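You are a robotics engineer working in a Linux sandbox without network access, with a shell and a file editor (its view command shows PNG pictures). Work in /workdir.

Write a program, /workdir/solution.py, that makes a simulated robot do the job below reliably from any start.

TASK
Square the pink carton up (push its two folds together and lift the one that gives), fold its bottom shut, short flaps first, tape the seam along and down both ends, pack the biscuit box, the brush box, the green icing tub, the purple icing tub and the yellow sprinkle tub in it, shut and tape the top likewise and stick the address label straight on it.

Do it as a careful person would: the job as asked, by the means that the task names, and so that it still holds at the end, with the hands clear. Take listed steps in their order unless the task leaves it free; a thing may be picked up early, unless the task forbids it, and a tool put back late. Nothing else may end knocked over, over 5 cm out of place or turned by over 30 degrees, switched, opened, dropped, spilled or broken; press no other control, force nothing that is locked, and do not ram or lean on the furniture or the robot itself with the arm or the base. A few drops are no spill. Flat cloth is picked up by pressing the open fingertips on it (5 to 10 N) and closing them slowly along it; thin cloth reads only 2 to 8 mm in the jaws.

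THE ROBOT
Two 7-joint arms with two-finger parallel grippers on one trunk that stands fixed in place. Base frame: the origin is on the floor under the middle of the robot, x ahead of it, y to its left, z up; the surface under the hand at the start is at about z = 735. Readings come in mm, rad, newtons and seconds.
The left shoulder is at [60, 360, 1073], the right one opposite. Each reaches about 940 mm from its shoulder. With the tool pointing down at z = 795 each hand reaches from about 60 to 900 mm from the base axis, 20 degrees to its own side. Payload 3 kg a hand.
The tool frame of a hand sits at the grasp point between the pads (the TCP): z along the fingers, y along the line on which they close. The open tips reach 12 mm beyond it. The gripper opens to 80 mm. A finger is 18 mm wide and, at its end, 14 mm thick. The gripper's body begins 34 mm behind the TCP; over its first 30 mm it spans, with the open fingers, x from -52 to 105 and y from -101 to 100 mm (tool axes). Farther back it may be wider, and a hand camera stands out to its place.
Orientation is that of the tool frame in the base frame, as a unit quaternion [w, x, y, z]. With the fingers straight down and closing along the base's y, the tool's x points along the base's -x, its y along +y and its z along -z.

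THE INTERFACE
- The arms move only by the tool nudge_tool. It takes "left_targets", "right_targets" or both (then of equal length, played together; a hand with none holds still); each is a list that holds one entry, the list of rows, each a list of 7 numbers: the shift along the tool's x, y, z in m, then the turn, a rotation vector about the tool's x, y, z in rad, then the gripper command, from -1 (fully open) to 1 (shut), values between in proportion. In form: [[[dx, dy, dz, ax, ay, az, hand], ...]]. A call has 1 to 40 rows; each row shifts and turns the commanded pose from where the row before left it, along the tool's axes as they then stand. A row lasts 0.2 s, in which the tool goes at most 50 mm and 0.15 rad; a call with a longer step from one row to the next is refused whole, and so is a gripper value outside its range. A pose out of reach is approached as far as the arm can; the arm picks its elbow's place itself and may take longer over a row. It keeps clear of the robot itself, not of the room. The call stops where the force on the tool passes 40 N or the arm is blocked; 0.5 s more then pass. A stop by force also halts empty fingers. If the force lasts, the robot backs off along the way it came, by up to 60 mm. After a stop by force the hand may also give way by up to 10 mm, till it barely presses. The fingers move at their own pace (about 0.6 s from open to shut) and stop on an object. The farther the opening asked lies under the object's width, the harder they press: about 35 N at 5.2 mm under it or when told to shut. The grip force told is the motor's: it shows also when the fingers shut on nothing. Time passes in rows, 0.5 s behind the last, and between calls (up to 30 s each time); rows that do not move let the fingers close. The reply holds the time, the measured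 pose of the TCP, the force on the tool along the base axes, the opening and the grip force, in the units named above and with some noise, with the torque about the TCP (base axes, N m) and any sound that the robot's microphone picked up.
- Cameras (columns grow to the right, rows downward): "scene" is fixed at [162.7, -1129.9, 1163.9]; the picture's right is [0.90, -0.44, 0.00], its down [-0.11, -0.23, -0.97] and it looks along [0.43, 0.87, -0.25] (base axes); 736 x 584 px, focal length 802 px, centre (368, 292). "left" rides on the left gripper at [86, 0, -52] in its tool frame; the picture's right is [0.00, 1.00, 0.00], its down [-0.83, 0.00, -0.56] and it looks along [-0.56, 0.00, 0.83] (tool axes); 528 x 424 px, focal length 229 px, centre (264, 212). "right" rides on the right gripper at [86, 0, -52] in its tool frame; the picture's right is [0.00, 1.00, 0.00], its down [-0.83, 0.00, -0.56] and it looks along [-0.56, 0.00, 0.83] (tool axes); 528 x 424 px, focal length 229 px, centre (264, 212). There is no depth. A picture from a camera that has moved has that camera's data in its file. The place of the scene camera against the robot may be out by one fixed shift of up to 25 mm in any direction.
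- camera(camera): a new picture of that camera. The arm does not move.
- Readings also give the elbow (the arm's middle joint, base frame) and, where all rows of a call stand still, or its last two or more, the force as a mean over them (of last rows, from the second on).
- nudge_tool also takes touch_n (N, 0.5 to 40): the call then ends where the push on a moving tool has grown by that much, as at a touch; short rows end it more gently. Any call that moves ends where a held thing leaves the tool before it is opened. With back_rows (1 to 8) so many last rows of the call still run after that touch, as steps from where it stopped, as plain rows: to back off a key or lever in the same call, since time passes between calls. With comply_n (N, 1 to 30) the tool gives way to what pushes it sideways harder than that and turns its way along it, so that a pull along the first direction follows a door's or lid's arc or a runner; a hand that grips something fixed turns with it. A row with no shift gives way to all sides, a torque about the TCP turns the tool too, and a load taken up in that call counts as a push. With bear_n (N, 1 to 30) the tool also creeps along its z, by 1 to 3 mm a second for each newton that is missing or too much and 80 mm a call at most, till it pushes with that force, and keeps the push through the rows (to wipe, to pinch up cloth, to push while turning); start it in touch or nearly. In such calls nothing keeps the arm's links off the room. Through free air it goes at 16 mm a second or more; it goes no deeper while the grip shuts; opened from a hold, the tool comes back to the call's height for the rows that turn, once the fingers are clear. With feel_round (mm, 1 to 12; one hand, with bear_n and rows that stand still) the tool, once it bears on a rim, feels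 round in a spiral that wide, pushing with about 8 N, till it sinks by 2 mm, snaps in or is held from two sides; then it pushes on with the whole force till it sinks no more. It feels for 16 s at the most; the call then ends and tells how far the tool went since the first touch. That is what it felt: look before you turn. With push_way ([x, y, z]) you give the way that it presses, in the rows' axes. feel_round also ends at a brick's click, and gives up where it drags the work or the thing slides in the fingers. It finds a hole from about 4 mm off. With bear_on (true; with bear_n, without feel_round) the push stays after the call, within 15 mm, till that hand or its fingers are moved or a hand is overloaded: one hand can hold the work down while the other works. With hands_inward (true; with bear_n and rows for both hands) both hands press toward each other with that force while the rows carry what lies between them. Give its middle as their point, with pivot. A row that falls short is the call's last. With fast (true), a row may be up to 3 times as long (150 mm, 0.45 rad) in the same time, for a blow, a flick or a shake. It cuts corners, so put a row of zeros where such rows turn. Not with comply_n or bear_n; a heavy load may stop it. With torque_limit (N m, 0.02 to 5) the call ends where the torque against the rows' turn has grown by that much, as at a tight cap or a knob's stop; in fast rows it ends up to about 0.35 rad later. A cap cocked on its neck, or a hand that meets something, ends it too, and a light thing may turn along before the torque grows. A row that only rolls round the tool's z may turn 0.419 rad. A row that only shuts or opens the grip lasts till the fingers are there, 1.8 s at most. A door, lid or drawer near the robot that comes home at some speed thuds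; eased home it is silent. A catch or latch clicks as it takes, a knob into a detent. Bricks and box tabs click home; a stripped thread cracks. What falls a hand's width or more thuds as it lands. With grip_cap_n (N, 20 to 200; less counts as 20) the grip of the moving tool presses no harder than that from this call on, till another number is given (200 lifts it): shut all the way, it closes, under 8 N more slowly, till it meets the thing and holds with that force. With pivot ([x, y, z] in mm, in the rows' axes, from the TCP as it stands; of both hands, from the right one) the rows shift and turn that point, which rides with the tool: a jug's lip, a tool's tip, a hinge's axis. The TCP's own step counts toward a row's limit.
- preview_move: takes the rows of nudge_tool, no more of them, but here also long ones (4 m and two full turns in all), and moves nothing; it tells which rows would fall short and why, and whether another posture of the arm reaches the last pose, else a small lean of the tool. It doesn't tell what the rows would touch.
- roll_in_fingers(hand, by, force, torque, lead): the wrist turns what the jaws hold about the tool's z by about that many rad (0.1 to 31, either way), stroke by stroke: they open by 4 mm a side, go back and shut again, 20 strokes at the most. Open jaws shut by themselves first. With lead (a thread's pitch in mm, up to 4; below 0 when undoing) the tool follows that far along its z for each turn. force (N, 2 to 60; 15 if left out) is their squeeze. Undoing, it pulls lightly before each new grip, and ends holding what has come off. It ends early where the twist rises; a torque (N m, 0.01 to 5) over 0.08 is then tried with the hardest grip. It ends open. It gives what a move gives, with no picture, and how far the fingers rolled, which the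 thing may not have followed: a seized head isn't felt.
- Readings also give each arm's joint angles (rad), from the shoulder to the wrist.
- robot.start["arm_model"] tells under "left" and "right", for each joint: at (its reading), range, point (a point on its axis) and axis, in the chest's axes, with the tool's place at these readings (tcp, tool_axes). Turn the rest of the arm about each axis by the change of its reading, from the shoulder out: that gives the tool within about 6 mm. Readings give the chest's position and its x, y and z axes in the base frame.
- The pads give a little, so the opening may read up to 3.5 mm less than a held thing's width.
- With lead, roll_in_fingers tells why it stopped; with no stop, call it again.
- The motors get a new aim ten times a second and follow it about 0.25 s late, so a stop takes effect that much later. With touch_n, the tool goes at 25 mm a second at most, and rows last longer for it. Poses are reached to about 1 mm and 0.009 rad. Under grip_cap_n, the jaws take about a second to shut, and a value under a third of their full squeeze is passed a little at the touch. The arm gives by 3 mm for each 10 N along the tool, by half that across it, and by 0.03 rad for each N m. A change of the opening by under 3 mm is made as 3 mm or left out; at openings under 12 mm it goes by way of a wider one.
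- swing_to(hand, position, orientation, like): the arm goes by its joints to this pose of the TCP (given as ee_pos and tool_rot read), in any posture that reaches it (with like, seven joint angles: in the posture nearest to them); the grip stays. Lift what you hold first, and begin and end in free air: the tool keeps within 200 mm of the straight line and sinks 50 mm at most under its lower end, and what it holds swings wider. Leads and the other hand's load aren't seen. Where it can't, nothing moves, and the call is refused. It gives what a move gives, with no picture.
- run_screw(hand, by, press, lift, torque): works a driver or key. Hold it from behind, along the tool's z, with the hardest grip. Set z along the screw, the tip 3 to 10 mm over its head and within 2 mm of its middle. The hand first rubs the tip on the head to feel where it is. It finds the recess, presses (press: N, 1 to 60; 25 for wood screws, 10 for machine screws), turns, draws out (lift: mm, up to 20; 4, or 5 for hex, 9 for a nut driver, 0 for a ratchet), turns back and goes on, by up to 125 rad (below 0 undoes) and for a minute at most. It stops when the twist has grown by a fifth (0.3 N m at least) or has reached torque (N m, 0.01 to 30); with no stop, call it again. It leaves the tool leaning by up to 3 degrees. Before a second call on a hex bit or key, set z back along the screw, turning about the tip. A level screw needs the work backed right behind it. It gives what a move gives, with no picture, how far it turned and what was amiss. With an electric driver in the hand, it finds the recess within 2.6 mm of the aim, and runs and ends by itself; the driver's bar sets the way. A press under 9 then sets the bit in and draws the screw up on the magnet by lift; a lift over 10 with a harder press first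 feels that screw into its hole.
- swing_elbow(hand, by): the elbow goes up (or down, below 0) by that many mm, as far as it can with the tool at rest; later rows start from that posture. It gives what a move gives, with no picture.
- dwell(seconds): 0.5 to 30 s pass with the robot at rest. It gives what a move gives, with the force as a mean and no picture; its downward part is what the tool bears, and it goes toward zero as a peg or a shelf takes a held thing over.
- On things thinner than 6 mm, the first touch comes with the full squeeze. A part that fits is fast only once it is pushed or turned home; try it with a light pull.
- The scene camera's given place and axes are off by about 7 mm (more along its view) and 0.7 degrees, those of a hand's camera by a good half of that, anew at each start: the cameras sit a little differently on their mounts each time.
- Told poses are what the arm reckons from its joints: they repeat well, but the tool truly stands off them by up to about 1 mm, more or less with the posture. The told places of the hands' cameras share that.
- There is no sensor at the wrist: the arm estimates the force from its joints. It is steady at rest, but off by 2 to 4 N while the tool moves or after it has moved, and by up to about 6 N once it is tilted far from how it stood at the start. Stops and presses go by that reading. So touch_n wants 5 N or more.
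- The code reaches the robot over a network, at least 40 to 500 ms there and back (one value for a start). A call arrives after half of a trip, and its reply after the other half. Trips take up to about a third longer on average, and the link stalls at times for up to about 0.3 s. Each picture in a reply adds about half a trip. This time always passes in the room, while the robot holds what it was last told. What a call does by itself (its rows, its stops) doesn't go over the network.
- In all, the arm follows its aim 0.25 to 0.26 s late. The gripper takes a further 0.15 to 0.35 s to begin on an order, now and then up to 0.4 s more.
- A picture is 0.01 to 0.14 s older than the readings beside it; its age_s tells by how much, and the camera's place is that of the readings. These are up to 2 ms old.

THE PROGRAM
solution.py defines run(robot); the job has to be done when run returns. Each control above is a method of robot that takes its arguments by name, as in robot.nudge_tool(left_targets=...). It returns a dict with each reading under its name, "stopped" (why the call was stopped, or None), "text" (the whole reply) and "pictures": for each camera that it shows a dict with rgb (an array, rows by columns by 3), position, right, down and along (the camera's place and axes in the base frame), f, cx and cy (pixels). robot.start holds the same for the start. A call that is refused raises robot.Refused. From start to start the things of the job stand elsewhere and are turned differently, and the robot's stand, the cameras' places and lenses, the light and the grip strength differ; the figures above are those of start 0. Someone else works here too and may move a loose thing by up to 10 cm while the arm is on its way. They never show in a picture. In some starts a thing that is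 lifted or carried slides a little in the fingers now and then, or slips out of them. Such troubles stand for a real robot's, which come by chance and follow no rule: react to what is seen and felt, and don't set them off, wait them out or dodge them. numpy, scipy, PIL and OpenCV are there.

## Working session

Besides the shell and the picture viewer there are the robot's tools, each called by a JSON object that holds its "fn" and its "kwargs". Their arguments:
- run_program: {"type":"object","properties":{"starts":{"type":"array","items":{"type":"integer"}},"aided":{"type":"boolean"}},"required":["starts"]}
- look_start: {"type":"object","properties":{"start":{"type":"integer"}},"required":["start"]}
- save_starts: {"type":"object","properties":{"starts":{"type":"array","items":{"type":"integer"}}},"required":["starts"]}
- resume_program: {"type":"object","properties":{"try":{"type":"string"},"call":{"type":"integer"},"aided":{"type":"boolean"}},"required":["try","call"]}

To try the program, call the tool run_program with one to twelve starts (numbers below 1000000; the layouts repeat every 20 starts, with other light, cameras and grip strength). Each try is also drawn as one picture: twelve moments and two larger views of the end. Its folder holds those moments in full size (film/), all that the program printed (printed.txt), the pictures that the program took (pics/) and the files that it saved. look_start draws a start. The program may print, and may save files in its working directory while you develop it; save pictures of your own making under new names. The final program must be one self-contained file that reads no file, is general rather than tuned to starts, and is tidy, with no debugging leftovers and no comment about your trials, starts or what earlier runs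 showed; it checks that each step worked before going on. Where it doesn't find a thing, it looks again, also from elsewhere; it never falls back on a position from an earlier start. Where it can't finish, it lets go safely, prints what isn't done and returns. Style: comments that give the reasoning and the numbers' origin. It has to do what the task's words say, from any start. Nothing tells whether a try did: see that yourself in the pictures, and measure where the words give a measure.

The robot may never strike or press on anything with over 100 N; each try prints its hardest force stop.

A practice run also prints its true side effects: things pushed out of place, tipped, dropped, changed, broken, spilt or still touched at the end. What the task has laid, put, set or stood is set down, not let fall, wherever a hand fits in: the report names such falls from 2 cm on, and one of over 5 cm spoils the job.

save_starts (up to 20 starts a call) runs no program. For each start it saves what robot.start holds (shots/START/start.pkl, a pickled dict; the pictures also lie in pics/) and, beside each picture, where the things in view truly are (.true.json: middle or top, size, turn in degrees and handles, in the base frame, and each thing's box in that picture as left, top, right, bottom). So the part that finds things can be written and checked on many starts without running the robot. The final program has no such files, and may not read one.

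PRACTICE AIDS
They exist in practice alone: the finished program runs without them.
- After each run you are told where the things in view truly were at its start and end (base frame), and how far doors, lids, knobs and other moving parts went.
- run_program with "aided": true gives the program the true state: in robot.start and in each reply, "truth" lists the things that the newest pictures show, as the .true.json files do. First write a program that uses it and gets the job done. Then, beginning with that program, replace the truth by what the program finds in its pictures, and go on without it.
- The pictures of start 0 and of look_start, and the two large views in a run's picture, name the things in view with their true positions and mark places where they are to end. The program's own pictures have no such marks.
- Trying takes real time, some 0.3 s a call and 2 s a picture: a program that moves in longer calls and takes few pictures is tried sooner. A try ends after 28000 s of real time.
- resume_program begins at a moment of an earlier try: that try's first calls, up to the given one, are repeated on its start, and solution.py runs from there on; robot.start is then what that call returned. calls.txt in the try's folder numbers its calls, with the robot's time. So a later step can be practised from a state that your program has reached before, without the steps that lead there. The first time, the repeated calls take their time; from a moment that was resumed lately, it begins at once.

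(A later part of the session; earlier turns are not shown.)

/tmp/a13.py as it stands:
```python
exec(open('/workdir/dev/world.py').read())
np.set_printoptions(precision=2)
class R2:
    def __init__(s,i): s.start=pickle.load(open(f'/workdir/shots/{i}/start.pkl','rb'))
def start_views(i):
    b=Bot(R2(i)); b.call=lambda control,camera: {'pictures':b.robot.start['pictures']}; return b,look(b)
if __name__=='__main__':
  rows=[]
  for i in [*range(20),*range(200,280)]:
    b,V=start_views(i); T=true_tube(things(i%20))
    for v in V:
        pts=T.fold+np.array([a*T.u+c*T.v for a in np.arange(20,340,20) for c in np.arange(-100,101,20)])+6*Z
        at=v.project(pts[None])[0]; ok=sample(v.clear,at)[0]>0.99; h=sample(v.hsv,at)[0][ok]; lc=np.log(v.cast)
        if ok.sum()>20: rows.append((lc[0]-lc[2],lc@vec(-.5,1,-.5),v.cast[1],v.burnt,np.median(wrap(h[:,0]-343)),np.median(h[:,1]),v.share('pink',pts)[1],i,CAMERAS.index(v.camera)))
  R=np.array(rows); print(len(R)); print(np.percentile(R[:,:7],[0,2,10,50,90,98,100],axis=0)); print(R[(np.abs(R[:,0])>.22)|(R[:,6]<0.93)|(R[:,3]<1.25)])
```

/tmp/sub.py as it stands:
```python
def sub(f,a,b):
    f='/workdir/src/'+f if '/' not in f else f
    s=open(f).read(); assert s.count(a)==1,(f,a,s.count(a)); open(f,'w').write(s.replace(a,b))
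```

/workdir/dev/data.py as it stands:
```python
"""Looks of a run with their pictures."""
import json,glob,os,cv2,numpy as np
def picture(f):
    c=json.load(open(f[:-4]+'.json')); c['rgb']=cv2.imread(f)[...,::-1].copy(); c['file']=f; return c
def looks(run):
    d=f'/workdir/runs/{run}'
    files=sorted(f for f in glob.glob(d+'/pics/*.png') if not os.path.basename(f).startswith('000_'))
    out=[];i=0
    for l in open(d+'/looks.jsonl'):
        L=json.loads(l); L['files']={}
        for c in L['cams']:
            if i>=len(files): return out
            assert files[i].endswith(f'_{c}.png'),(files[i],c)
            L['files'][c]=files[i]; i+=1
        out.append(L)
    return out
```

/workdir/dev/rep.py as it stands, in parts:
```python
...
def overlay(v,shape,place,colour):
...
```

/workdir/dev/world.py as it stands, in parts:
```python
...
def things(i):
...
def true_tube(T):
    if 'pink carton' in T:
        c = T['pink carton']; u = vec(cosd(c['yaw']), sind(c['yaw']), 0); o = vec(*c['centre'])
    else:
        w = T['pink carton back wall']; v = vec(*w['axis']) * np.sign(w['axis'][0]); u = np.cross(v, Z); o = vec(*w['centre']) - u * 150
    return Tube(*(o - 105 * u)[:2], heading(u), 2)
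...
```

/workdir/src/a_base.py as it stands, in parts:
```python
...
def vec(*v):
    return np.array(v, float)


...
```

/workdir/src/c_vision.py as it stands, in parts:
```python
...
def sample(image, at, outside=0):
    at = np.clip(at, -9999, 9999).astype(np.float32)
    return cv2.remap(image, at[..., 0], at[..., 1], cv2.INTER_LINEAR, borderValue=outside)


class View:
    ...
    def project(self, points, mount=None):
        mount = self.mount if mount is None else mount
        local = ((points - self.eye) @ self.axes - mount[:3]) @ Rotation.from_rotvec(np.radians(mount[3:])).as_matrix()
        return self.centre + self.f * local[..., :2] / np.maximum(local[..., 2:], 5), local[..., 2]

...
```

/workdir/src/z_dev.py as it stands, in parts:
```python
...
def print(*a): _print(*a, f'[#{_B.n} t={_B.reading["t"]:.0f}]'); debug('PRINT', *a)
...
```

```bash
cd /workdir && cat > /tmp/a14.py <<'E'
exec(open('/workdir/dev/rep.py').read()); exec(open('/tmp/a13.py').read().split("if __name__")[0].split('\n',1)[1])
ims=[]
for i,c in ((200,1),(205,1),(236,0),(271,0)):
    b,V=start_views(i); v=V[c]; raw=b.robot.start['pictures'][v.camera]['rgb'][...,::-1]
    ims.append(np.hstack([cv2.resize(np.ascontiguousarray(raw),(400,320)),cv2.resize(overlay(v,None,None,'pink'),(800,320))[:,400:]]))
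    T=true_tube(things(i%20)); pts=T.fold+np.array([a*T.u+c*T.v for a in np.arange(20,340,40) for c in (-80,80)])+6*Z
    at=v.project(pts[None])[0]; ok=sample(v.clear,at)[0]>.99; print(i,v.cast,sample(cv2.blur(np.asarray(raw[...,::-1],np.float32),(5,5)),at)[0][ok].round().astype(int).tolist())
cv2.imwrite('/tmp/o.png',np.vstack([np.hstack(ims[i:i+2]) for i in range(0,4,2)]))
E
python3 /tmp/a14.py
```

```text
200 [209.88 203.69 198.61] [[254, 212, 221], [255, 239, 247], [254, 212, 221], [255, 238, 247], [255, 216, 224], [255, 238, 247], [253, 220, 228], [215, 195, 201], [255, 240, 249]]
205 [203.44 201.75 196.04] [[255, 202, 210], [254, 229, 238], [254, 197, 205], [254, 231, 240], [254, 229, 238], [255, 227, 236]]
236 [194.01 196.17 189.2 ] [[254, 193, 199], [254, 212, 220], [254, 194, 200], [254, 211, 218], [251, 189, 195], [252, 213, 220], [248, 178, 184], [254, 214, 222], [220, 156, 162], [254, 209, 216], [214, 151, 157], [254, 212, 220], [214, 152, 158], [253, 216, 223], [210, 149, 155], [254, 215, 223]]
271 [160.27 144.21 126.74] [[243, 159, 151], [246, 161, 153], [247, 163, 155], [248, 164, 156], [250, 163, 154], [251, 164, 155], [250, 163, 154], [250, 164, 155], [249, 162, 153], [254, 171, 163], [250, 164, 156], [254, 172, 164], [244, 160, 152], [253, 176, 165], [77, 67, 57], [200, 103, 57]]
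```

View /tmp/o.png

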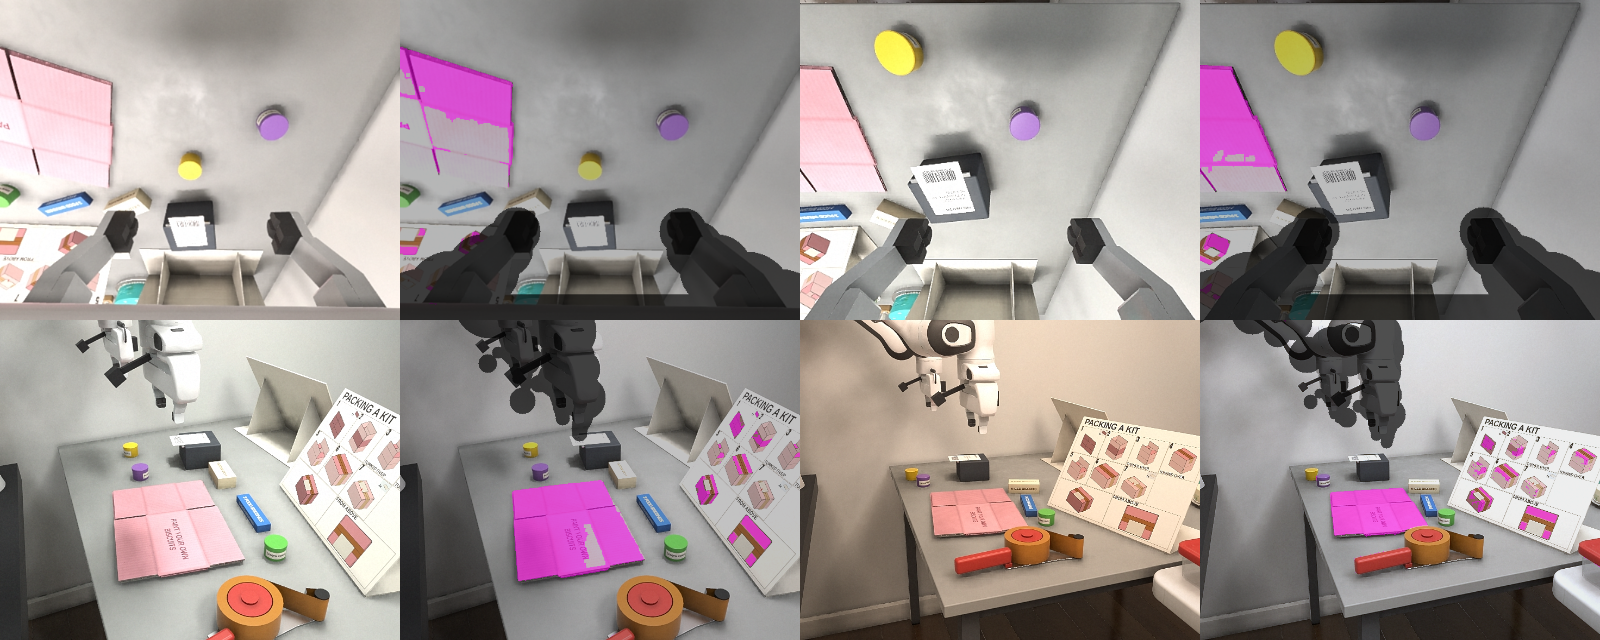

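```bash
cd /workdir; wc -l src/*.py; cat src/c_vision.py
```

```text
   101 src/a_base.py
   405 src/b_arm.py
    79 src/c_things.py
   289 src/c_vision.py
   204 src/d_eyes.py
   109 src/e_stand.py
   146 src/f_flaps.py
   149 src/g_carry.py
   258 src/h_tape.py
   179 src/i_pack.py
   118 src/j_label.py
    49 src/k_main.py
   105 src/z_dev.py
  2191 total


# ---------------------------------------------------------------- pictures

# Hue, how far it may stray, least and most saturation, and least brightness against the grey work top.
COLOURS = {'pink': (343, 15, 0.11, 0.62, 0.12), 'red': (3, 8, 0.42, 1, 0.2), 'orange': (30, 11, 0.42, 1, 0.25),
           'yellow': (53, 13, 0.42, 1, 0.4), 'green': (109, 25, 0.25, 1, 0.25), 'blue': (218, 15, 0.28, 1, 0.3),
           'purple': (273, 20, 0.22, 1, 0.25), 'cream': (45, 17, 0.09, 0.5, 0.3), 'white': (0, 180, 0, 0.1, 1.25)}


def grid(xs, ys, z):
    x, y = np.meshgrid(xs, ys)
    return np.stack([x, y, np.full(x.shape, z)], -1)


def sample(image, at, outside=0):
    at = np.clip(at, -9999, 9999).astype(np.float32)
    return cv2.remap(image, at[..., 0], at[..., 1], cv2.INTER_LINEAR, borderValue=outside)


class View:
    """A picture, white-balanced on the work top, with the parts known that the robot itself hides.

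    `mount` is how far the camera sits off its told place: a shift in mm and a turn in degrees, in its own axes.
    """

    def __init__(self, camera, picture, mount, balls, cast):
        self.camera, self.mount = camera, mount
        self.eye, self.axes = np.array(picture['position']), np.array([picture[k] for k in ('right', 'down', 'along')]).T
        self.f, self.centre = picture['f'], vec(picture['cx'], picture['cy']) - 0.5
        rgb = np.asarray(picture['rgb'], np.float32)
        self.clear = np.ones(rgb.shape[:2], np.float32)
        self.clear[int(self.centre[1] + 0.78 * self.f):] = 0           # the gripper's body, in a hand's picture
        for at, depth, radius in zip(*self.project(balls[:, :3]), balls[:, 3]):
            # A ball off the axis is drawn out by the wide lens.
            wide = self.f * radius / max(depth, radius) * np.hypot(1, np.linalg.norm(at - self.centre) / self.f / 1.4)
            if depth > radius and np.abs(at).max() < 2000:
                cv2.circle(self.clear, tuple(map(int, at)), int(wide + 3), 0, -1)
        at = self.project(grid(np.arange(380, 760, 6), np.arange(-450, 450, 6), TABLE))[0]
        top = sample(rgb, at)[sample(self.clear, at) > 0.99]
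        top = top[(top.min(1) > 45) & (top.max(1) < 250)]

        def greys(cast):
            return (top / cast)[np.ptp(top / cast, axis=1) < 0.07 * (top / cast).max(1)]

        if cast is None:                               # a camera keeps its tint; only its exposure changes
            # Tints are warm or cold, so green lies about midway between red and blue: that leaves out the pink.
            plain = top[np.abs(np.log(top) @ vec(-0.5, 1, -0.5)) < 0.12]
            cast = np.median(plain / plain[:, 1:2], 0)
            cast = cast * np.median(greys(cast), 0)
        self.cast = cast * (np.median(greys(cast)) if len(greys(cast)) > 200 else 1)
        self.burnt = 255 / self.cast.max()             # white is clipped, and has to stay white
        self.rgb = np.minimum(rgb / self.cast, self.burnt).astype(np.float32)
        self.hsv = cv2.cvtColor(cv2.GaussianBlur(self.rgb, (0, 0), 0.7), cv2.COLOR_RGB2HSV)
        self.masks = {}

    def project(self, points, mount=None):
        mount = self.mount if mount is None else mount
        local = ((points - self.eye) @ self.axes - mount[:3]) @ Rotation.from_rotvec(np.radians(mount[3:])).as_matrix()
        return self.centre + self.f * local[..., :2] / np.maximum(local[..., 2:], 5), local[..., 2]

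    def mask(self, colour):
        if colour not in self.masks:
            hue, stray, least, most, bright = COLOURS[colour]
            h, s, v = np.moveaxis(self.hsv, -1, 0)
            if colour in ('yellow', 'green', 'blue', 'purple'):        # glare washes these glossy things out
                least = np.where(v > min(1.15, 0.92 * self.burnt), 0.6 * least, least)
            found = (np.abs(wrap(h - hue)) <= stray) & (s >= least) & (s <= most) & (v > min(bright, 0.92 * self.burnt))
            if colour == 'cream':                                      # in strong light it fades to white
                found |= (s < least) & (v > min(1.4, 0.95 * self.burnt))
            # Closing covers the print on things.
            self.masks[colour] = cv2.morphologyEx(found.astype(np.float32), cv2.MORPH_CLOSE, np.ones((5, 5)))
        return self.masks[colour]

    def share(self, colour, points):
        """How many of the points can be seen, and which share of those has the colour."""
        at = self.project(points.reshape(1, -1, 3))[0]
        seen = sample(self.clear, at) > 0.99
        return seen.sum(), sample(self.mask(colour), at)[seen].sum() / max(seen.sum(), 1)

    def draw(self, solids):
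        """What convex solids cover of the picture; also their vertices' pixels and depths, and which make their hulls."""
        corners, depth = self.project(np.vstack(solids))
        corners = np.clip(corners, -3000, 3000).astype(np.float32)
        covered, hulls, first = np.zeros_like(self.clear), [], 0
        for solid in solids:
            hulls.append(first + cv2.convexHull(corners[first:first + len(solid)], returnPoints=False)[:, 0])
            cv2.fillConvexPoly(covered, np.rint(corners[hulls[-1]] * 16).astype(np.int32), 1, shift=4)
            first += len(solid)
        return covered, corners, depth, hulls

    def outline(self, solids, gap):
        """Points on the solids' outline: the two vertices that each lies between, how far along, and the normal."""
        (covered, corners, depth, hulls), edges = self.draw(solids), []
        for hull in hulls:
            for i, j in zip(hull, np.roll(hull, -1)):
                run = corners[j] - corners[i]
                length = np.linalg.norm(run)
                if length > 1 and min(depth[i], depth[j]) > 20:
                    n = int(np.clip(length / 5, 1, 40))
                    edges += [(i, j, (k + 0.5) / n, run[1] / length, -run[0] / length) for k in range(n)]
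        edges = np.array(edges).reshape(-1, 5)
        at = self.project(on_edges(solids, edges))[0][:, None] + edges[:, None, 3:] * vec(-gap, 0, 2.5, gap + 2)[:, None]
        if len(edges):
            keep = (sample(covered, at)[:, 2:].max(1) < 0.5) & (sample(self.clear, at).min(1) > 0.99)
            edges, at = edges[keep], at[keep]
        return edges, at[:, 1]

    def edges(self, colour, at, normals, reach):
        """How far along each normal the colour ends, in pixels; nan where it does not within `reach`."""
        wide = max(3, reach // 2)
        steps = np.arange(-reach - wide + 0.5, reach + wide)
        sums = np.cumsum(sample(self.mask(colour), at[:, None] + normals[:, None] * steps[:, None]), 1)
        sums = np.c_[np.zeros(len(at)), sums]
        fall = (2 * sums[:, wide:-wide] - sums[:, :-2 * wide] - sums[:, 2 * wide:]) / wide
        best = np.argmax(fall - 0.2 * np.abs(np.linspace(-1, 1, 2 * reach + 1)), 1)
        found = best - reach
        # Blur is even-handed in the pixels' values, so the fine place is where half of their change is made.
        # Hue counts for more than brightness there, since shadows lie along edges.
        profile = sample(self.rgb, at[:, None] + normals[:, None] * (found[:, None] + np.arange(-3.5, 4))[..., None])
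        profile -= profile[:, -2:].mean(1, keepdims=True)
        change = profile[:, :2].mean(1, keepdims=True)
        tint = change - 0.9 * change.mean(2, keepdims=True)
        fine = np.clip(np.sum(profile * tint, 2) / (np.sum(change * tint, 2) + 1e-6), 0, 1)[:, 1:-1].sum(1) - 3
        return np.where(fall[np.arange(len(at)), best] > 0.5, found + fine, np.nan)


def on_edges(solids, edges):
    corners, k = np.vstack(solids), edges[:, 2:3]
    return corners[edges[:, 0].astype(int)] * (1 - k) + corners[edges[:, 1].astype(int)] * k


def fit(views, shape, guess, doubt, reach=12, loose=None):
    """Moves a shape till its outline lies on the edges of its colour in all views.

    `shape(numbers, eye)` gives {colour: convex solids}; `doubt` is how far off each guessed number may be.
    `loose` tells the same of camera mounts that are to be fitted along. Returns the numbers, the share of
    the visible outline that was met, and how many points that is.
    """
    loose, n = loose or {}, len(guess)
    mounts = {view.camera: view.mount for view in views if view.camera in loose}
    prior = np.concatenate([guess, *mounts.values()]).astype(float)
    doubt = np.concatenate([doubt, *(loose[camera] for camera in mounts)])
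    x = prior.copy()

    def places(x, marks):
        """Where the outline's points lie along their normals, in pixels."""
        out = []
        for view, colour, edges in marks:
            mount = x[n:].reshape(-1, 6)[list(mounts).index(view.camera)] if view.camera in mounts else None
            out.append(np.sum(view.project(on_edges(shape(x[:n], view.eye)[colour], edges), mount)[0] * edges[:, 3:], 1))
        return np.concatenate(out)

    for span in [r for r in (30, 30, 20, 20, 12, 12, 7, 4, 3) if r <= reach]:
        marks, offsets = [], []
        for view in views:
            for colour, solids in shape(x[:n], view.eye).items():
                edges, at = view.outline(solids, min(span, 6))
                if len(edges):
                    # The shapes are good to a millimetre at best, so from near by that is the unit, not a pixel.
                    zoom = max(1, view.f / np.linalg.norm(np.vstack(solids).mean(0) - view.eye))
                    offsets.append(view.edges(colour, at, edges[:, 3:] * zoom, span))
                    marks.append((view, colour, edges * vec(1, 1, 1, 1 / zoom, 1 / zoom)))
        if not marks:
            return x[:n], 0, 0
        offsets, here = np.concatenate(offsets), places(x, marks)
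        found = np.isfinite(offsets)
        slopes = np.array([(places(x + 0.01 * step, marks) - here) / 0.01 for step in np.eye(len(x))]).T[found]
        move = np.zeros(len(x))
        for scale in span * vec(1, 0.5, 0.25, 0.25):
            # Neighbouring points share their errors, so each counts as if it were good to 2 pixels only.
            weights = 0.25 / (1 + ((offsets[found] - slopes @ move) / scale) ** 2) ** 2
            move = np.linalg.solve(slopes.T * weights @ slopes + np.diag(doubt ** -2),
                                   slopes.T * weights @ offsets[found] + (prior - x) / doubt ** 2)
        x += move
        for k, mount in enumerate(mounts.values()):
            mount[:] = x[n + 6 * k:n + 6 * k + 6]
    met = np.sum(np.abs(offsets[found] - slopes @ move) < 2)
    return x[:n], met / len(offsets), met


def grope(views, shape, guess, spans):
    """Shifts each number in turn, by up to its span at a time, so that the shape covers most pink and least else."""
    worth = [view.clear * (view.mask('pink') - 0.5) for view in views]

    def merit(numbers):
        covers = sum(np.vdot(view.draw(shape(numbers, view.eye)['pink'])[0], pixels) for view, pixels in zip(views, worth))
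        return covers - 200 * np.sum(np.abs(numbers - guess) / (spans + 1e-6))

    numbers = np.array(guess, float)
    for scale in (1, 1, 0.5, 0.25):
        for step in np.diag(spans)[spans > 0]:
            tries = numbers + scale * np.linspace(-1, 1, 7)[:, None] * step
            tries[:, 4:] = np.clip(tries[:, 4:], -80, 92)          # where flaps can be
            numbers = max(tries, key=merit)
    return numbers


def search(views, colour, z, length, width, yaws, count=3):
    """The likeliest (x, y, yaw) for a patch of this colour and size at this height, with none of it round about."""
    cell = max(3, width // 16)
    xs, ys = np.arange(180, 960, cell), np.arange(-640, 640, cell)
    votes, voters = 0, 0.5
    for view in views:
        at = view.project(grid(xs, ys, z))[0]
        seen = sample(view.clear, at)
        votes, voters = votes + seen * sample(view.mask(colour), at), voters + seen
    patch, scores = (votes / voters).astype(np.float32), []
    steps = np.arange(-(length // cell), length // cell + 1) * cell * 1.0
    for yaw in yaws:
        along, across, _ = np.moveaxis(np.abs(grid(steps, steps, 0) @ rot(Z, yaw)), -1, 0)
        beyond = np.maximum(along - length / 2, across - width / 2)
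        inside, around = beyond < 0, (beyond > 0) & (beyond < 6 * cell)
        scores.append(cv2.filter2D(patch, -1, inside / inside.sum() - around / around.sum()))
    scores, places = np.array(scores), []
    for _ in range(count):
        k, i, j = np.unravel_index(scores.argmax(), scores.shape)
        if scores[k, i, j] > 0.12:
            places.append(vec(xs[j], ys[i], yaws[k]))
        scores[:, max(i - 10, 0):i + 11, max(j - 10, 0):j + 11] = 0
    return places


# ---------------------------------------------------------------- shapes, as convex solids

def cuboid(place, length, width, low, high, ahead=0, aside=0):
    corners = [(ahead + i * length / 2, aside + j * width / 2, z) for i in (-1, 1) for j in (-1, 1) for z in (low, high)]
    return np.array(corners) @ rot(Z, place[2]).T + vec(*place[:2], TABLE)


def cylinder(place, radius, low, high, ahead=0, aside=0):
    ring = [(ahead + radius * cosd(a), aside + radius * sind(a), z) for a in range(0, 360, 10) for z in (low, high)]
    return np.array(ring) @ rot(Z, place[2]).T + vec(*place[:2], TABLE)


def carton_faces(middle, along, across, axis, skew, ends, eye):
    """The faces of the carton's walls and flaps that are turned to the eye; the cut edges are not pink.

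    `ends` gives, for the end that `axis` points to and for the other, the flaps' angles in the order of SIDES.
    The small allowances are measured from pictures: walls overlap at the corners, and slots part the flaps.
    """
    slant = across * cosd(skew) + along * sind(skew)
    walls = [(side * LENGTH / 2 * along, side * (along * cosd(skew) - across * sind(skew)), slant, WIDTH / 2, 48.7)
             for side in (1, -1)] + [(side * WIDTH / 2 * slant, side * across, along, LENGTH / 2, 52) for side in (1, -1)]
    faces = []

    def add(crease, run, half, normal):
        crease = crease + np.sign((eye - crease) @ normal) * normal
        faces.append(np.array([crease - half, crease + half, crease + half + run, crease - half + run]))

    for k, (at, out, way, half, hinge) in enumerate(walls):
        at = middle + at + CARD / 2 * out
        add(at - 52 * axis, 104 * axis, (half + 2.5) * way, out)
        for up, angles in zip((axis, -axis), ends):
            run, normal = up * cosd(angles[k]) - out * sind(angles[k]), out * cosd(angles[k]) + up * sind(angles[k])
            add(at + hinge * up + out - normal, FLAP * run, (half - 1.8) * way, normal)
    return {'pink': faces}


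def tube_shape(numbers, eye):
    tube = Tube(*numbers)
    middle = tube.fold + (LENGTH + WIDTH * cosd(tube.theta)) / 2 * tube.u + (CARD + WIDTH / 2 * sind(tube.theta)) * Z
    return carton_faces(middle, tube.u, Z, tube.v, 90 - tube.theta, np.zeros((2, 4)), eye)


def box_shape(upright):
    def shape(numbers, eye):
        box = Box(*numbers[:3], upright)
        middle = box.rim - (53.2 if upright else 51.1) * Z
        return carton_faces(middle, box.s, box.f, Z, numbers[3], (numbers[4:], [90 * upright] * 4), eye)

    return shape


def goods_shape(name):
    length, width, height, colour = GOODS[name]
    if length == width:
        return lambda place, eye: {colour: [cylinder(place, 23.8, 0, 34.2)]}
    return lambda place, eye: {colour: [cuboid(place, length, width, 0, height)]}


def gun_shape(place, eye):
    """The handle, the hub and the roll of the lying tape gun."""
    return {'red': [cuboid(place, 128, 20.7, 15.3, 43.4, 6.5), cylinder(place, 35, 53, 53.7, 130.5, 27.2)],
            'orange': [cylinder(place, 53.2, 5, 54.2, 130.5, 27.2)]}


def label_shape(height):
    return lambda place, eye: {'white': [cuboid(place, LABEL_LENGTH, LABEL_WIDTH, height - TABLE, height - TABLE)]}
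```

```bash
cd /workdir; cat /tmp/a13.py; echo ------; cat /tmp/a14.py; echo ------; cat /tmp/a12.py; echo -----; cat dev/rep.py; cat dev/b.sh; ls tries | tail -30
```

```text
exec(open('/workdir/dev/world.py').read())
np.set_printoptions(precision=2)
class R2:
    def __init__(s,i): s.start=pickle.load(open(f'/workdir/shots/{i}/start.pkl','rb'))
def start_views(i):
    b=Bot(R2(i)); b.call=lambda control,camera: {'pictures':b.robot.start['pictures']}; return b,look(b)
if __name__=='__main__':
  rows=[]
  for i in [*range(20),*range(200,280)]:
    b,V=start_views(i); T=true_tube(things(i%20))
    for v in V:
        pts=T.fold+np.array([a*T.u+c*T.v for a in np.arange(20,340,20) for c in np.arange(-100,101,20)])+6*Z
        at=v.project(pts[None])[0]; ok=sample(v.clear,at)[0]>0.99; h=sample(v.hsv,at)[0][ok]; lc=np.log(v.cast)
        if ok.sum()>20: rows.append((lc[0]-lc[2],lc@vec(-.5,1,-.5),v.cast[1],v.burnt,np.median(wrap(h[:,0]-343)),np.median(h[:,1]),v.share('pink',pts)[1],i,CAMERAS.index(v.camera)))
  R=np.array(rows); print(len(R)); print(np.percentile(R[:,:7],[0,2,10,50,90,98,100],axis=0)); print(R[(np.abs(R[:,0])>.22)|(R[:,6]<0.93)|(R[:,3]<1.25)])
------
exec(open('/workdir/dev/rep.py').read()); exec(open('/tmp/a13.py').read().split("if __name__")[0].split('\n',1)[1])
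ims=[]
for i,c in ((200,1),(205,1),(236,0),(271,0)):
    b,V=start_views(i); v=V[c]; raw=b.robot.start['pictures'][v.camera]['rgb'][...,::-1]
    ims.append(np.hstack([cv2.resize(np.ascontiguousarray(raw),(400,320)),cv2.resize(overlay(v,None,None,'pink'),(800,320))[:,400:]]))
    T=true_tube(things(i%20)); pts=T.fold+np.array([a*T.u+c*T.v for a in np.arange(20,340,40) for c in (-80,80)])+6*Z
    at=v.project(pts[None])[0]; ok=sample(v.clear,at)[0]>.99; print(i,v.cast,sample(cv2.blur(np.asarray(raw[...,::-1],np.float32),(5,5)),at)[0][ok].round().astype(int).tolist())
cv2.imwrite('/tmp/o.png',np.vstack([np.hstack(ims[i:i+2]) for i in range(0,4,2)]))
------
exec(open('/workdir/dev/rep.py').read())
views=[]
for b,L,V in replay('078_start136', lambda L: L['n']<14):
    views+=V
    if len(views)==3: L0=L; print(find_carton(b,V), b.tube.numbers())
ims=[cv2.resize(overlay(v,None,None,c),(700,280)) for v,c in ((views[1],'pink'),(views[3],'pink'),(views[5],'pink'),(views[3],'cream'))]
cv2.imwrite('/tmp/o.png',np.vstack([np.hstack(ims[i:i+2]) for i in range(0,4,2)]))
T=true_tube(L0['truth'])
for v in views:
    pts=T.fold+np.array([a*T.u+c*T.v for a in (40,100,160,250) for c in (-90,0,90)])+6*Z
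    at=v.project(pts[None])[0]; h=sample(v.hsv,at)[0]; print(v.camera,v.cast,np.median(h[h[:,2]>0],0).round(2).tolist())
-----
"""Replays the looks of a run: views(run) yields (look record, views)."""
exec(open('/workdir/dev/world.py').read()); exec(open('/workdir/dev/data.py').read())
def replay(run, want=lambda L: True):
    b=Bot(Rb(int(run.split('start')[1]))); first=True
    for L in looks(run):
        if not (want(L) or first or len(b.casts)<3): continue
        b.reading.update(L['reading']); b.mounts={c:np.array(m) for c,m in L['mounts'].items()}
        b.call=lambda control,camera: {'pictures':{camera:picture(L['files'][camera])}}
        V=look(b,*L['cams'],loads=False); first=False
        if want(L): yield b,L,V
def tplace(L,name):
    t=L['truth'].get({'tape gun':'red tape gun','label':'address label'}.get(name,name))
    return None if not t else vec(*t.get('handles',[t['centre']])[0][:2],t['yaw']+90*(name=='label'))
def overlay(v,shape,place,colour):
    im=np.clip(v.rgb*150,0,255).astype(np.uint8)[...,::-1].copy(); m=v.mask(colour)
    im2=im.copy(); im2[m>0.5]=(0.5*im2[m>0.5]+(127,0,127)).astype(np.uint8); im2[v.clear<0.5]//=3
    if place is not None:
        for c,s in shape(place,v.eye).items():
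            e,at=v.outline(s,3)
            for a in at: cv2.circle(im2,tuple(map(int,a)),1,(0,255,0),-1)
    return np.hstack([im,im2])
#!/bin/bash
# b.sh final | b.sh [experiment]
cd /workdir
if [ "$1" = final ]; then cat src/[a-y]_*.py > solution.py; else cat src/[a-z]_*.py ${1:+dev/$1.py} > solution.py; fi
python3 -m py_compile solution.pyls: cannot access 'tries': No such file or directory
```

```bash
cd /workdir; python3 /tmp/a13.py | tail -30; cat > /tmp/p1.py <<'EOF'
exec(open('/tmp/sub.py').read())
sub('c_vision.py', """        self.rgb = np.minimum(rgb / self.cast, self.burnt).astype(np.float32)
""", """        self.rgb = np.minimum(rgb / self.cast, self.burnt).astype(np.float32)
        # Brightly lit pink loses its red by clipping, but still shows by having 3 to 20 % more blue than green.
        smooth = cv2.GaussianBlur(rgb, (0, 0), 1.2)
        blue = smooth[..., 2] / (smooth[..., 1] + 1) * self.cast[1] / self.cast[2]
        faded = (smooth[..., 0] > 248) & (smooth[..., 1] < 250) & (blue > 1.025) & (blue < 1.2)
        self.rgb[faded] = np.minimum(self.rgb[faded], self.burnt * vec(1, 0.8, 0.86))
""")
EOF
cat /tmp/sub.py; python3 /tmp/p1.py; dev/b.sh; python3 /tmp/a13.py | tail -30; python3 /tmp/a14.py
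```

```text
 [  0.42   0.07 203.69   2.44   7.08   0.31   1.  ]]
[[  0.04  -0.   156.51   1.59   5.35   0.28   0.9    0.     0.  ]
 [  0.07   0.03 158.98   1.59   6.4    0.29   0.82   1.     0.  ]
 [ -0.01   0.   109.82   2.32   5.65   0.29   0.57   2.     0.  ]
 [  0.03   0.03 117.14   2.18   5.11   0.29   0.89  11.     0.  ]
 [  0.04  -0.   123.03   2.03   5.9    0.29   0.9   12.     0.  ]
 [ -0.04   0.   129.41   1.94   6.14   0.28   0.73  17.     0.  ]
 [  0.03   0.01 134.09   1.89   5.92   0.29   0.93  18.     0.  ]
 [  0.06  -0.   203.69   1.21 -27.2    0.08   0.25 200.     1.  ]
 [  0.04   0.01 201.75   1.25 -12.55   0.12   0.62 205.     1.  ]
 [ -0.06   0.04 143.06   1.78   6.19   0.28   0.83 208.     0.  ]
 [ -0.01   0.02 149.5    1.71   5.06   0.29   0.9  209.     0.  ]
 [  0.03   0.02 138.06   1.85   5.34   0.27   0.93 211.     0.  ]
 [  0.04   0.04 121.81   2.09   4.95   0.29   0.88 214.     0.  ]
 [ -0.3    0.07 144.51   1.64   5.22   0.29   0.99 223.     0.  ]
 [  0.04  -0.02 106.44   2.3    6.22   0.3    0.79 225.     0.  ]
 [  0.26  -0.02 149.2    1.47   5.4    0.28   1.   232.     1.  ]
 [  0.01   0.02 142.76   1.79   6.02   0.29   0.9  233.     0.  ]
 [  0.16  -0.02 129.18   1.78   5.78   0.28   0.91 235.     0.  ]
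 [  0.03   0.02 196.17   1.3   -1.25   0.19   0.92 236.     0.  ]
 [ -0.     0.01 139.13   1.83   5.61   0.28   0.91 237.     0.  ]
 [  0.08  -0.   152.22   1.61   5.97   0.28   0.91 242.     0.  ]
 [  0.05   0.01 144.54   1.74   5.44   0.29   0.82 247.     0.  ]
 [  0.04   0.01 123.04   2.06   6.15   0.28   0.83 252.     0.  ]
 [  0.42   0.01 135.14   1.54   4.71   0.29   1.   255.     0.  ]
 [  0.08  -0.01 150.65   1.61   6.23   0.28   0.83 259.     0.  ]
 [  0.24   0.   129.18   1.75   4.77   0.29   0.97 262.     0.  ]
 [  0.     0.02 147.86   1.72   6.3    0.28   0.84 268.     0.  ]
 [  0.23   0.01 144.21   1.59   3.26   0.26   0.85 271.     0.  ]
 [ -0.     0.   137.91   1.85   6.24   0.29   0.89 275.     0.  ]]
def sub(f,a,b):
    f='/workdir/src/'+f if '/' not in f else f
    s=open(f).read(); assert s.count(a)==1,(f,a,s.count(a)); open(f,'w').write(s.replace(a,b))
 [  0.11   0.03 177.49   1.89   6.26   0.29   1.  ]
 [  0.19   0.04 191.59   2.2    6.64   0.3    1.  ]
 [  0.42   0.07 203.69   2.44   7.08   0.31   1.  ]]
[[  0.04  -0.   156.51   1.59   5.35   0.28   0.9    0.     0.  ]
 [  0.07   0.03 158.98   1.59   6.4    0.29   0.82   1.     0.  ]
 [ -0.01   0.   109.82   2.32   5.65   0.29   0.57   2.     0.  ]
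 [  0.03   0.03 117.14   2.18   5.11   0.29   0.89  11.     0.  ]
 [  0.04  -0.   123.03   2.03   5.9    0.29   0.9   12.     0.  ]
 [ -0.04   0.   129.41   1.94   6.14   0.28   0.73  17.     0.  ]
 [  0.03   0.01 134.09   1.89   5.92   0.29   0.93  18.     0.  ]
 [  0.06  -0.   203.69   1.21  -1.17   0.2    0.97 200.     1.  ]
 [ -0.06   0.04 143.06   1.78   6.19   0.28   0.83 208.     0.  ]
 [ -0.01   0.02 149.5    1.71   5.06   0.29   0.9  209.     0.  ]
 [  0.03   0.02 138.06   1.85   5.34   0.27   0.93 211.     0.  ]
 [  0.04   0.04 121.81   2.09   4.95   0.29   0.88 214.     0.  ]
 [ -0.3    0.07 144.51   1.64   5.22   0.29   0.99 223.     0.  ]
 [  0.04  -0.02 106.44   2.3    6.22   0.3    0.79 225.     0.  ]
 [  0.26  -0.02 149.2    1.47   5.4    0.28   1.   232.     1.  ]
 [  0.01   0.02 142.76   1.79   6.02   0.29   0.9  233.     0.  ]
 [  0.16  -0.02 129.18   1.78   5.78   0.28   0.91 235.     0.  ]
 [ -0.     0.01 139.13   1.83   5.61   0.28   0.91 237.     0.  ]
 [  0.08  -0.   152.22   1.61   5.97   0.28   0.91 242.     0.  ]
 [  0.05   0.01 144.54   1.74   5.44   0.29   0.82 247.     0.  ]
 [  0.04   0.01 123.04   2.06   6.15   0.28   0.83 252.     0.  ]
 [  0.42   0.01 135.14   1.54   4.71   0.29   1.   255.     0.  ]
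 [  0.08  -0.01 150.65   1.61   6.23   0.28   0.83 259.     0.  ]
 [  0.24   0.   129.18   1.75   4.77   0.29   0.97 262.     0.  ]
 [  0.     0.02 147.86   1.72   6.3    0.28   0.84 268.     0.  ]
 [  0.23   0.01 144.21   1.59   3.26   0.26   0.85 271.     0.  ]
 [ -0.     0.   137.91   1.85   6.24   0.29   0.89 275.     0.  ]]
200 [209.88 203.69 198.61] [[254, 212, 221], [255, 239, 247], [254, 212, 221], [255, 238, 247], [255, 216, 224], [255, 238, 247], [253, 220, 228], [215, 195, 201], [255, 240, 249]]
205 [203.44 201.75 196.04] [[255, 202, 210], [254, 229, 238], [254, 197, 205], [254, 231, 240], [254, 229, 238], [255, 227, 236]]
236 [194.01 196.17 189.2 ] [[254, 193, 199], [254, 212, 220], [254, 194, 200], [254, 211, 218], [251, 189, 195], [252, 213, 220], [248, 178, 184], [254, 214, 222], [220, 156, 162], [254, 209, 216], [214, 151, 157], [254, 212, 220], [214, 152, 158], [253, 216, 223], [210, 149, 155], [254, 215, 223]]
271 [160.27 144.21 126.74] [[243, 159, 151], [246, 161, 153], [247, 163, 155], [248, 164, 156], [250, 163, 154], [251, 164, 155], [250, 163, 154], [250, 164, 155], [249, 162, 153], [254, 171, 163], [250, 164, 156], [254, 172, 164], [244, 160, 152], [253, 176, 165], [77, 67, 57], [200, 103, 57]]
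```

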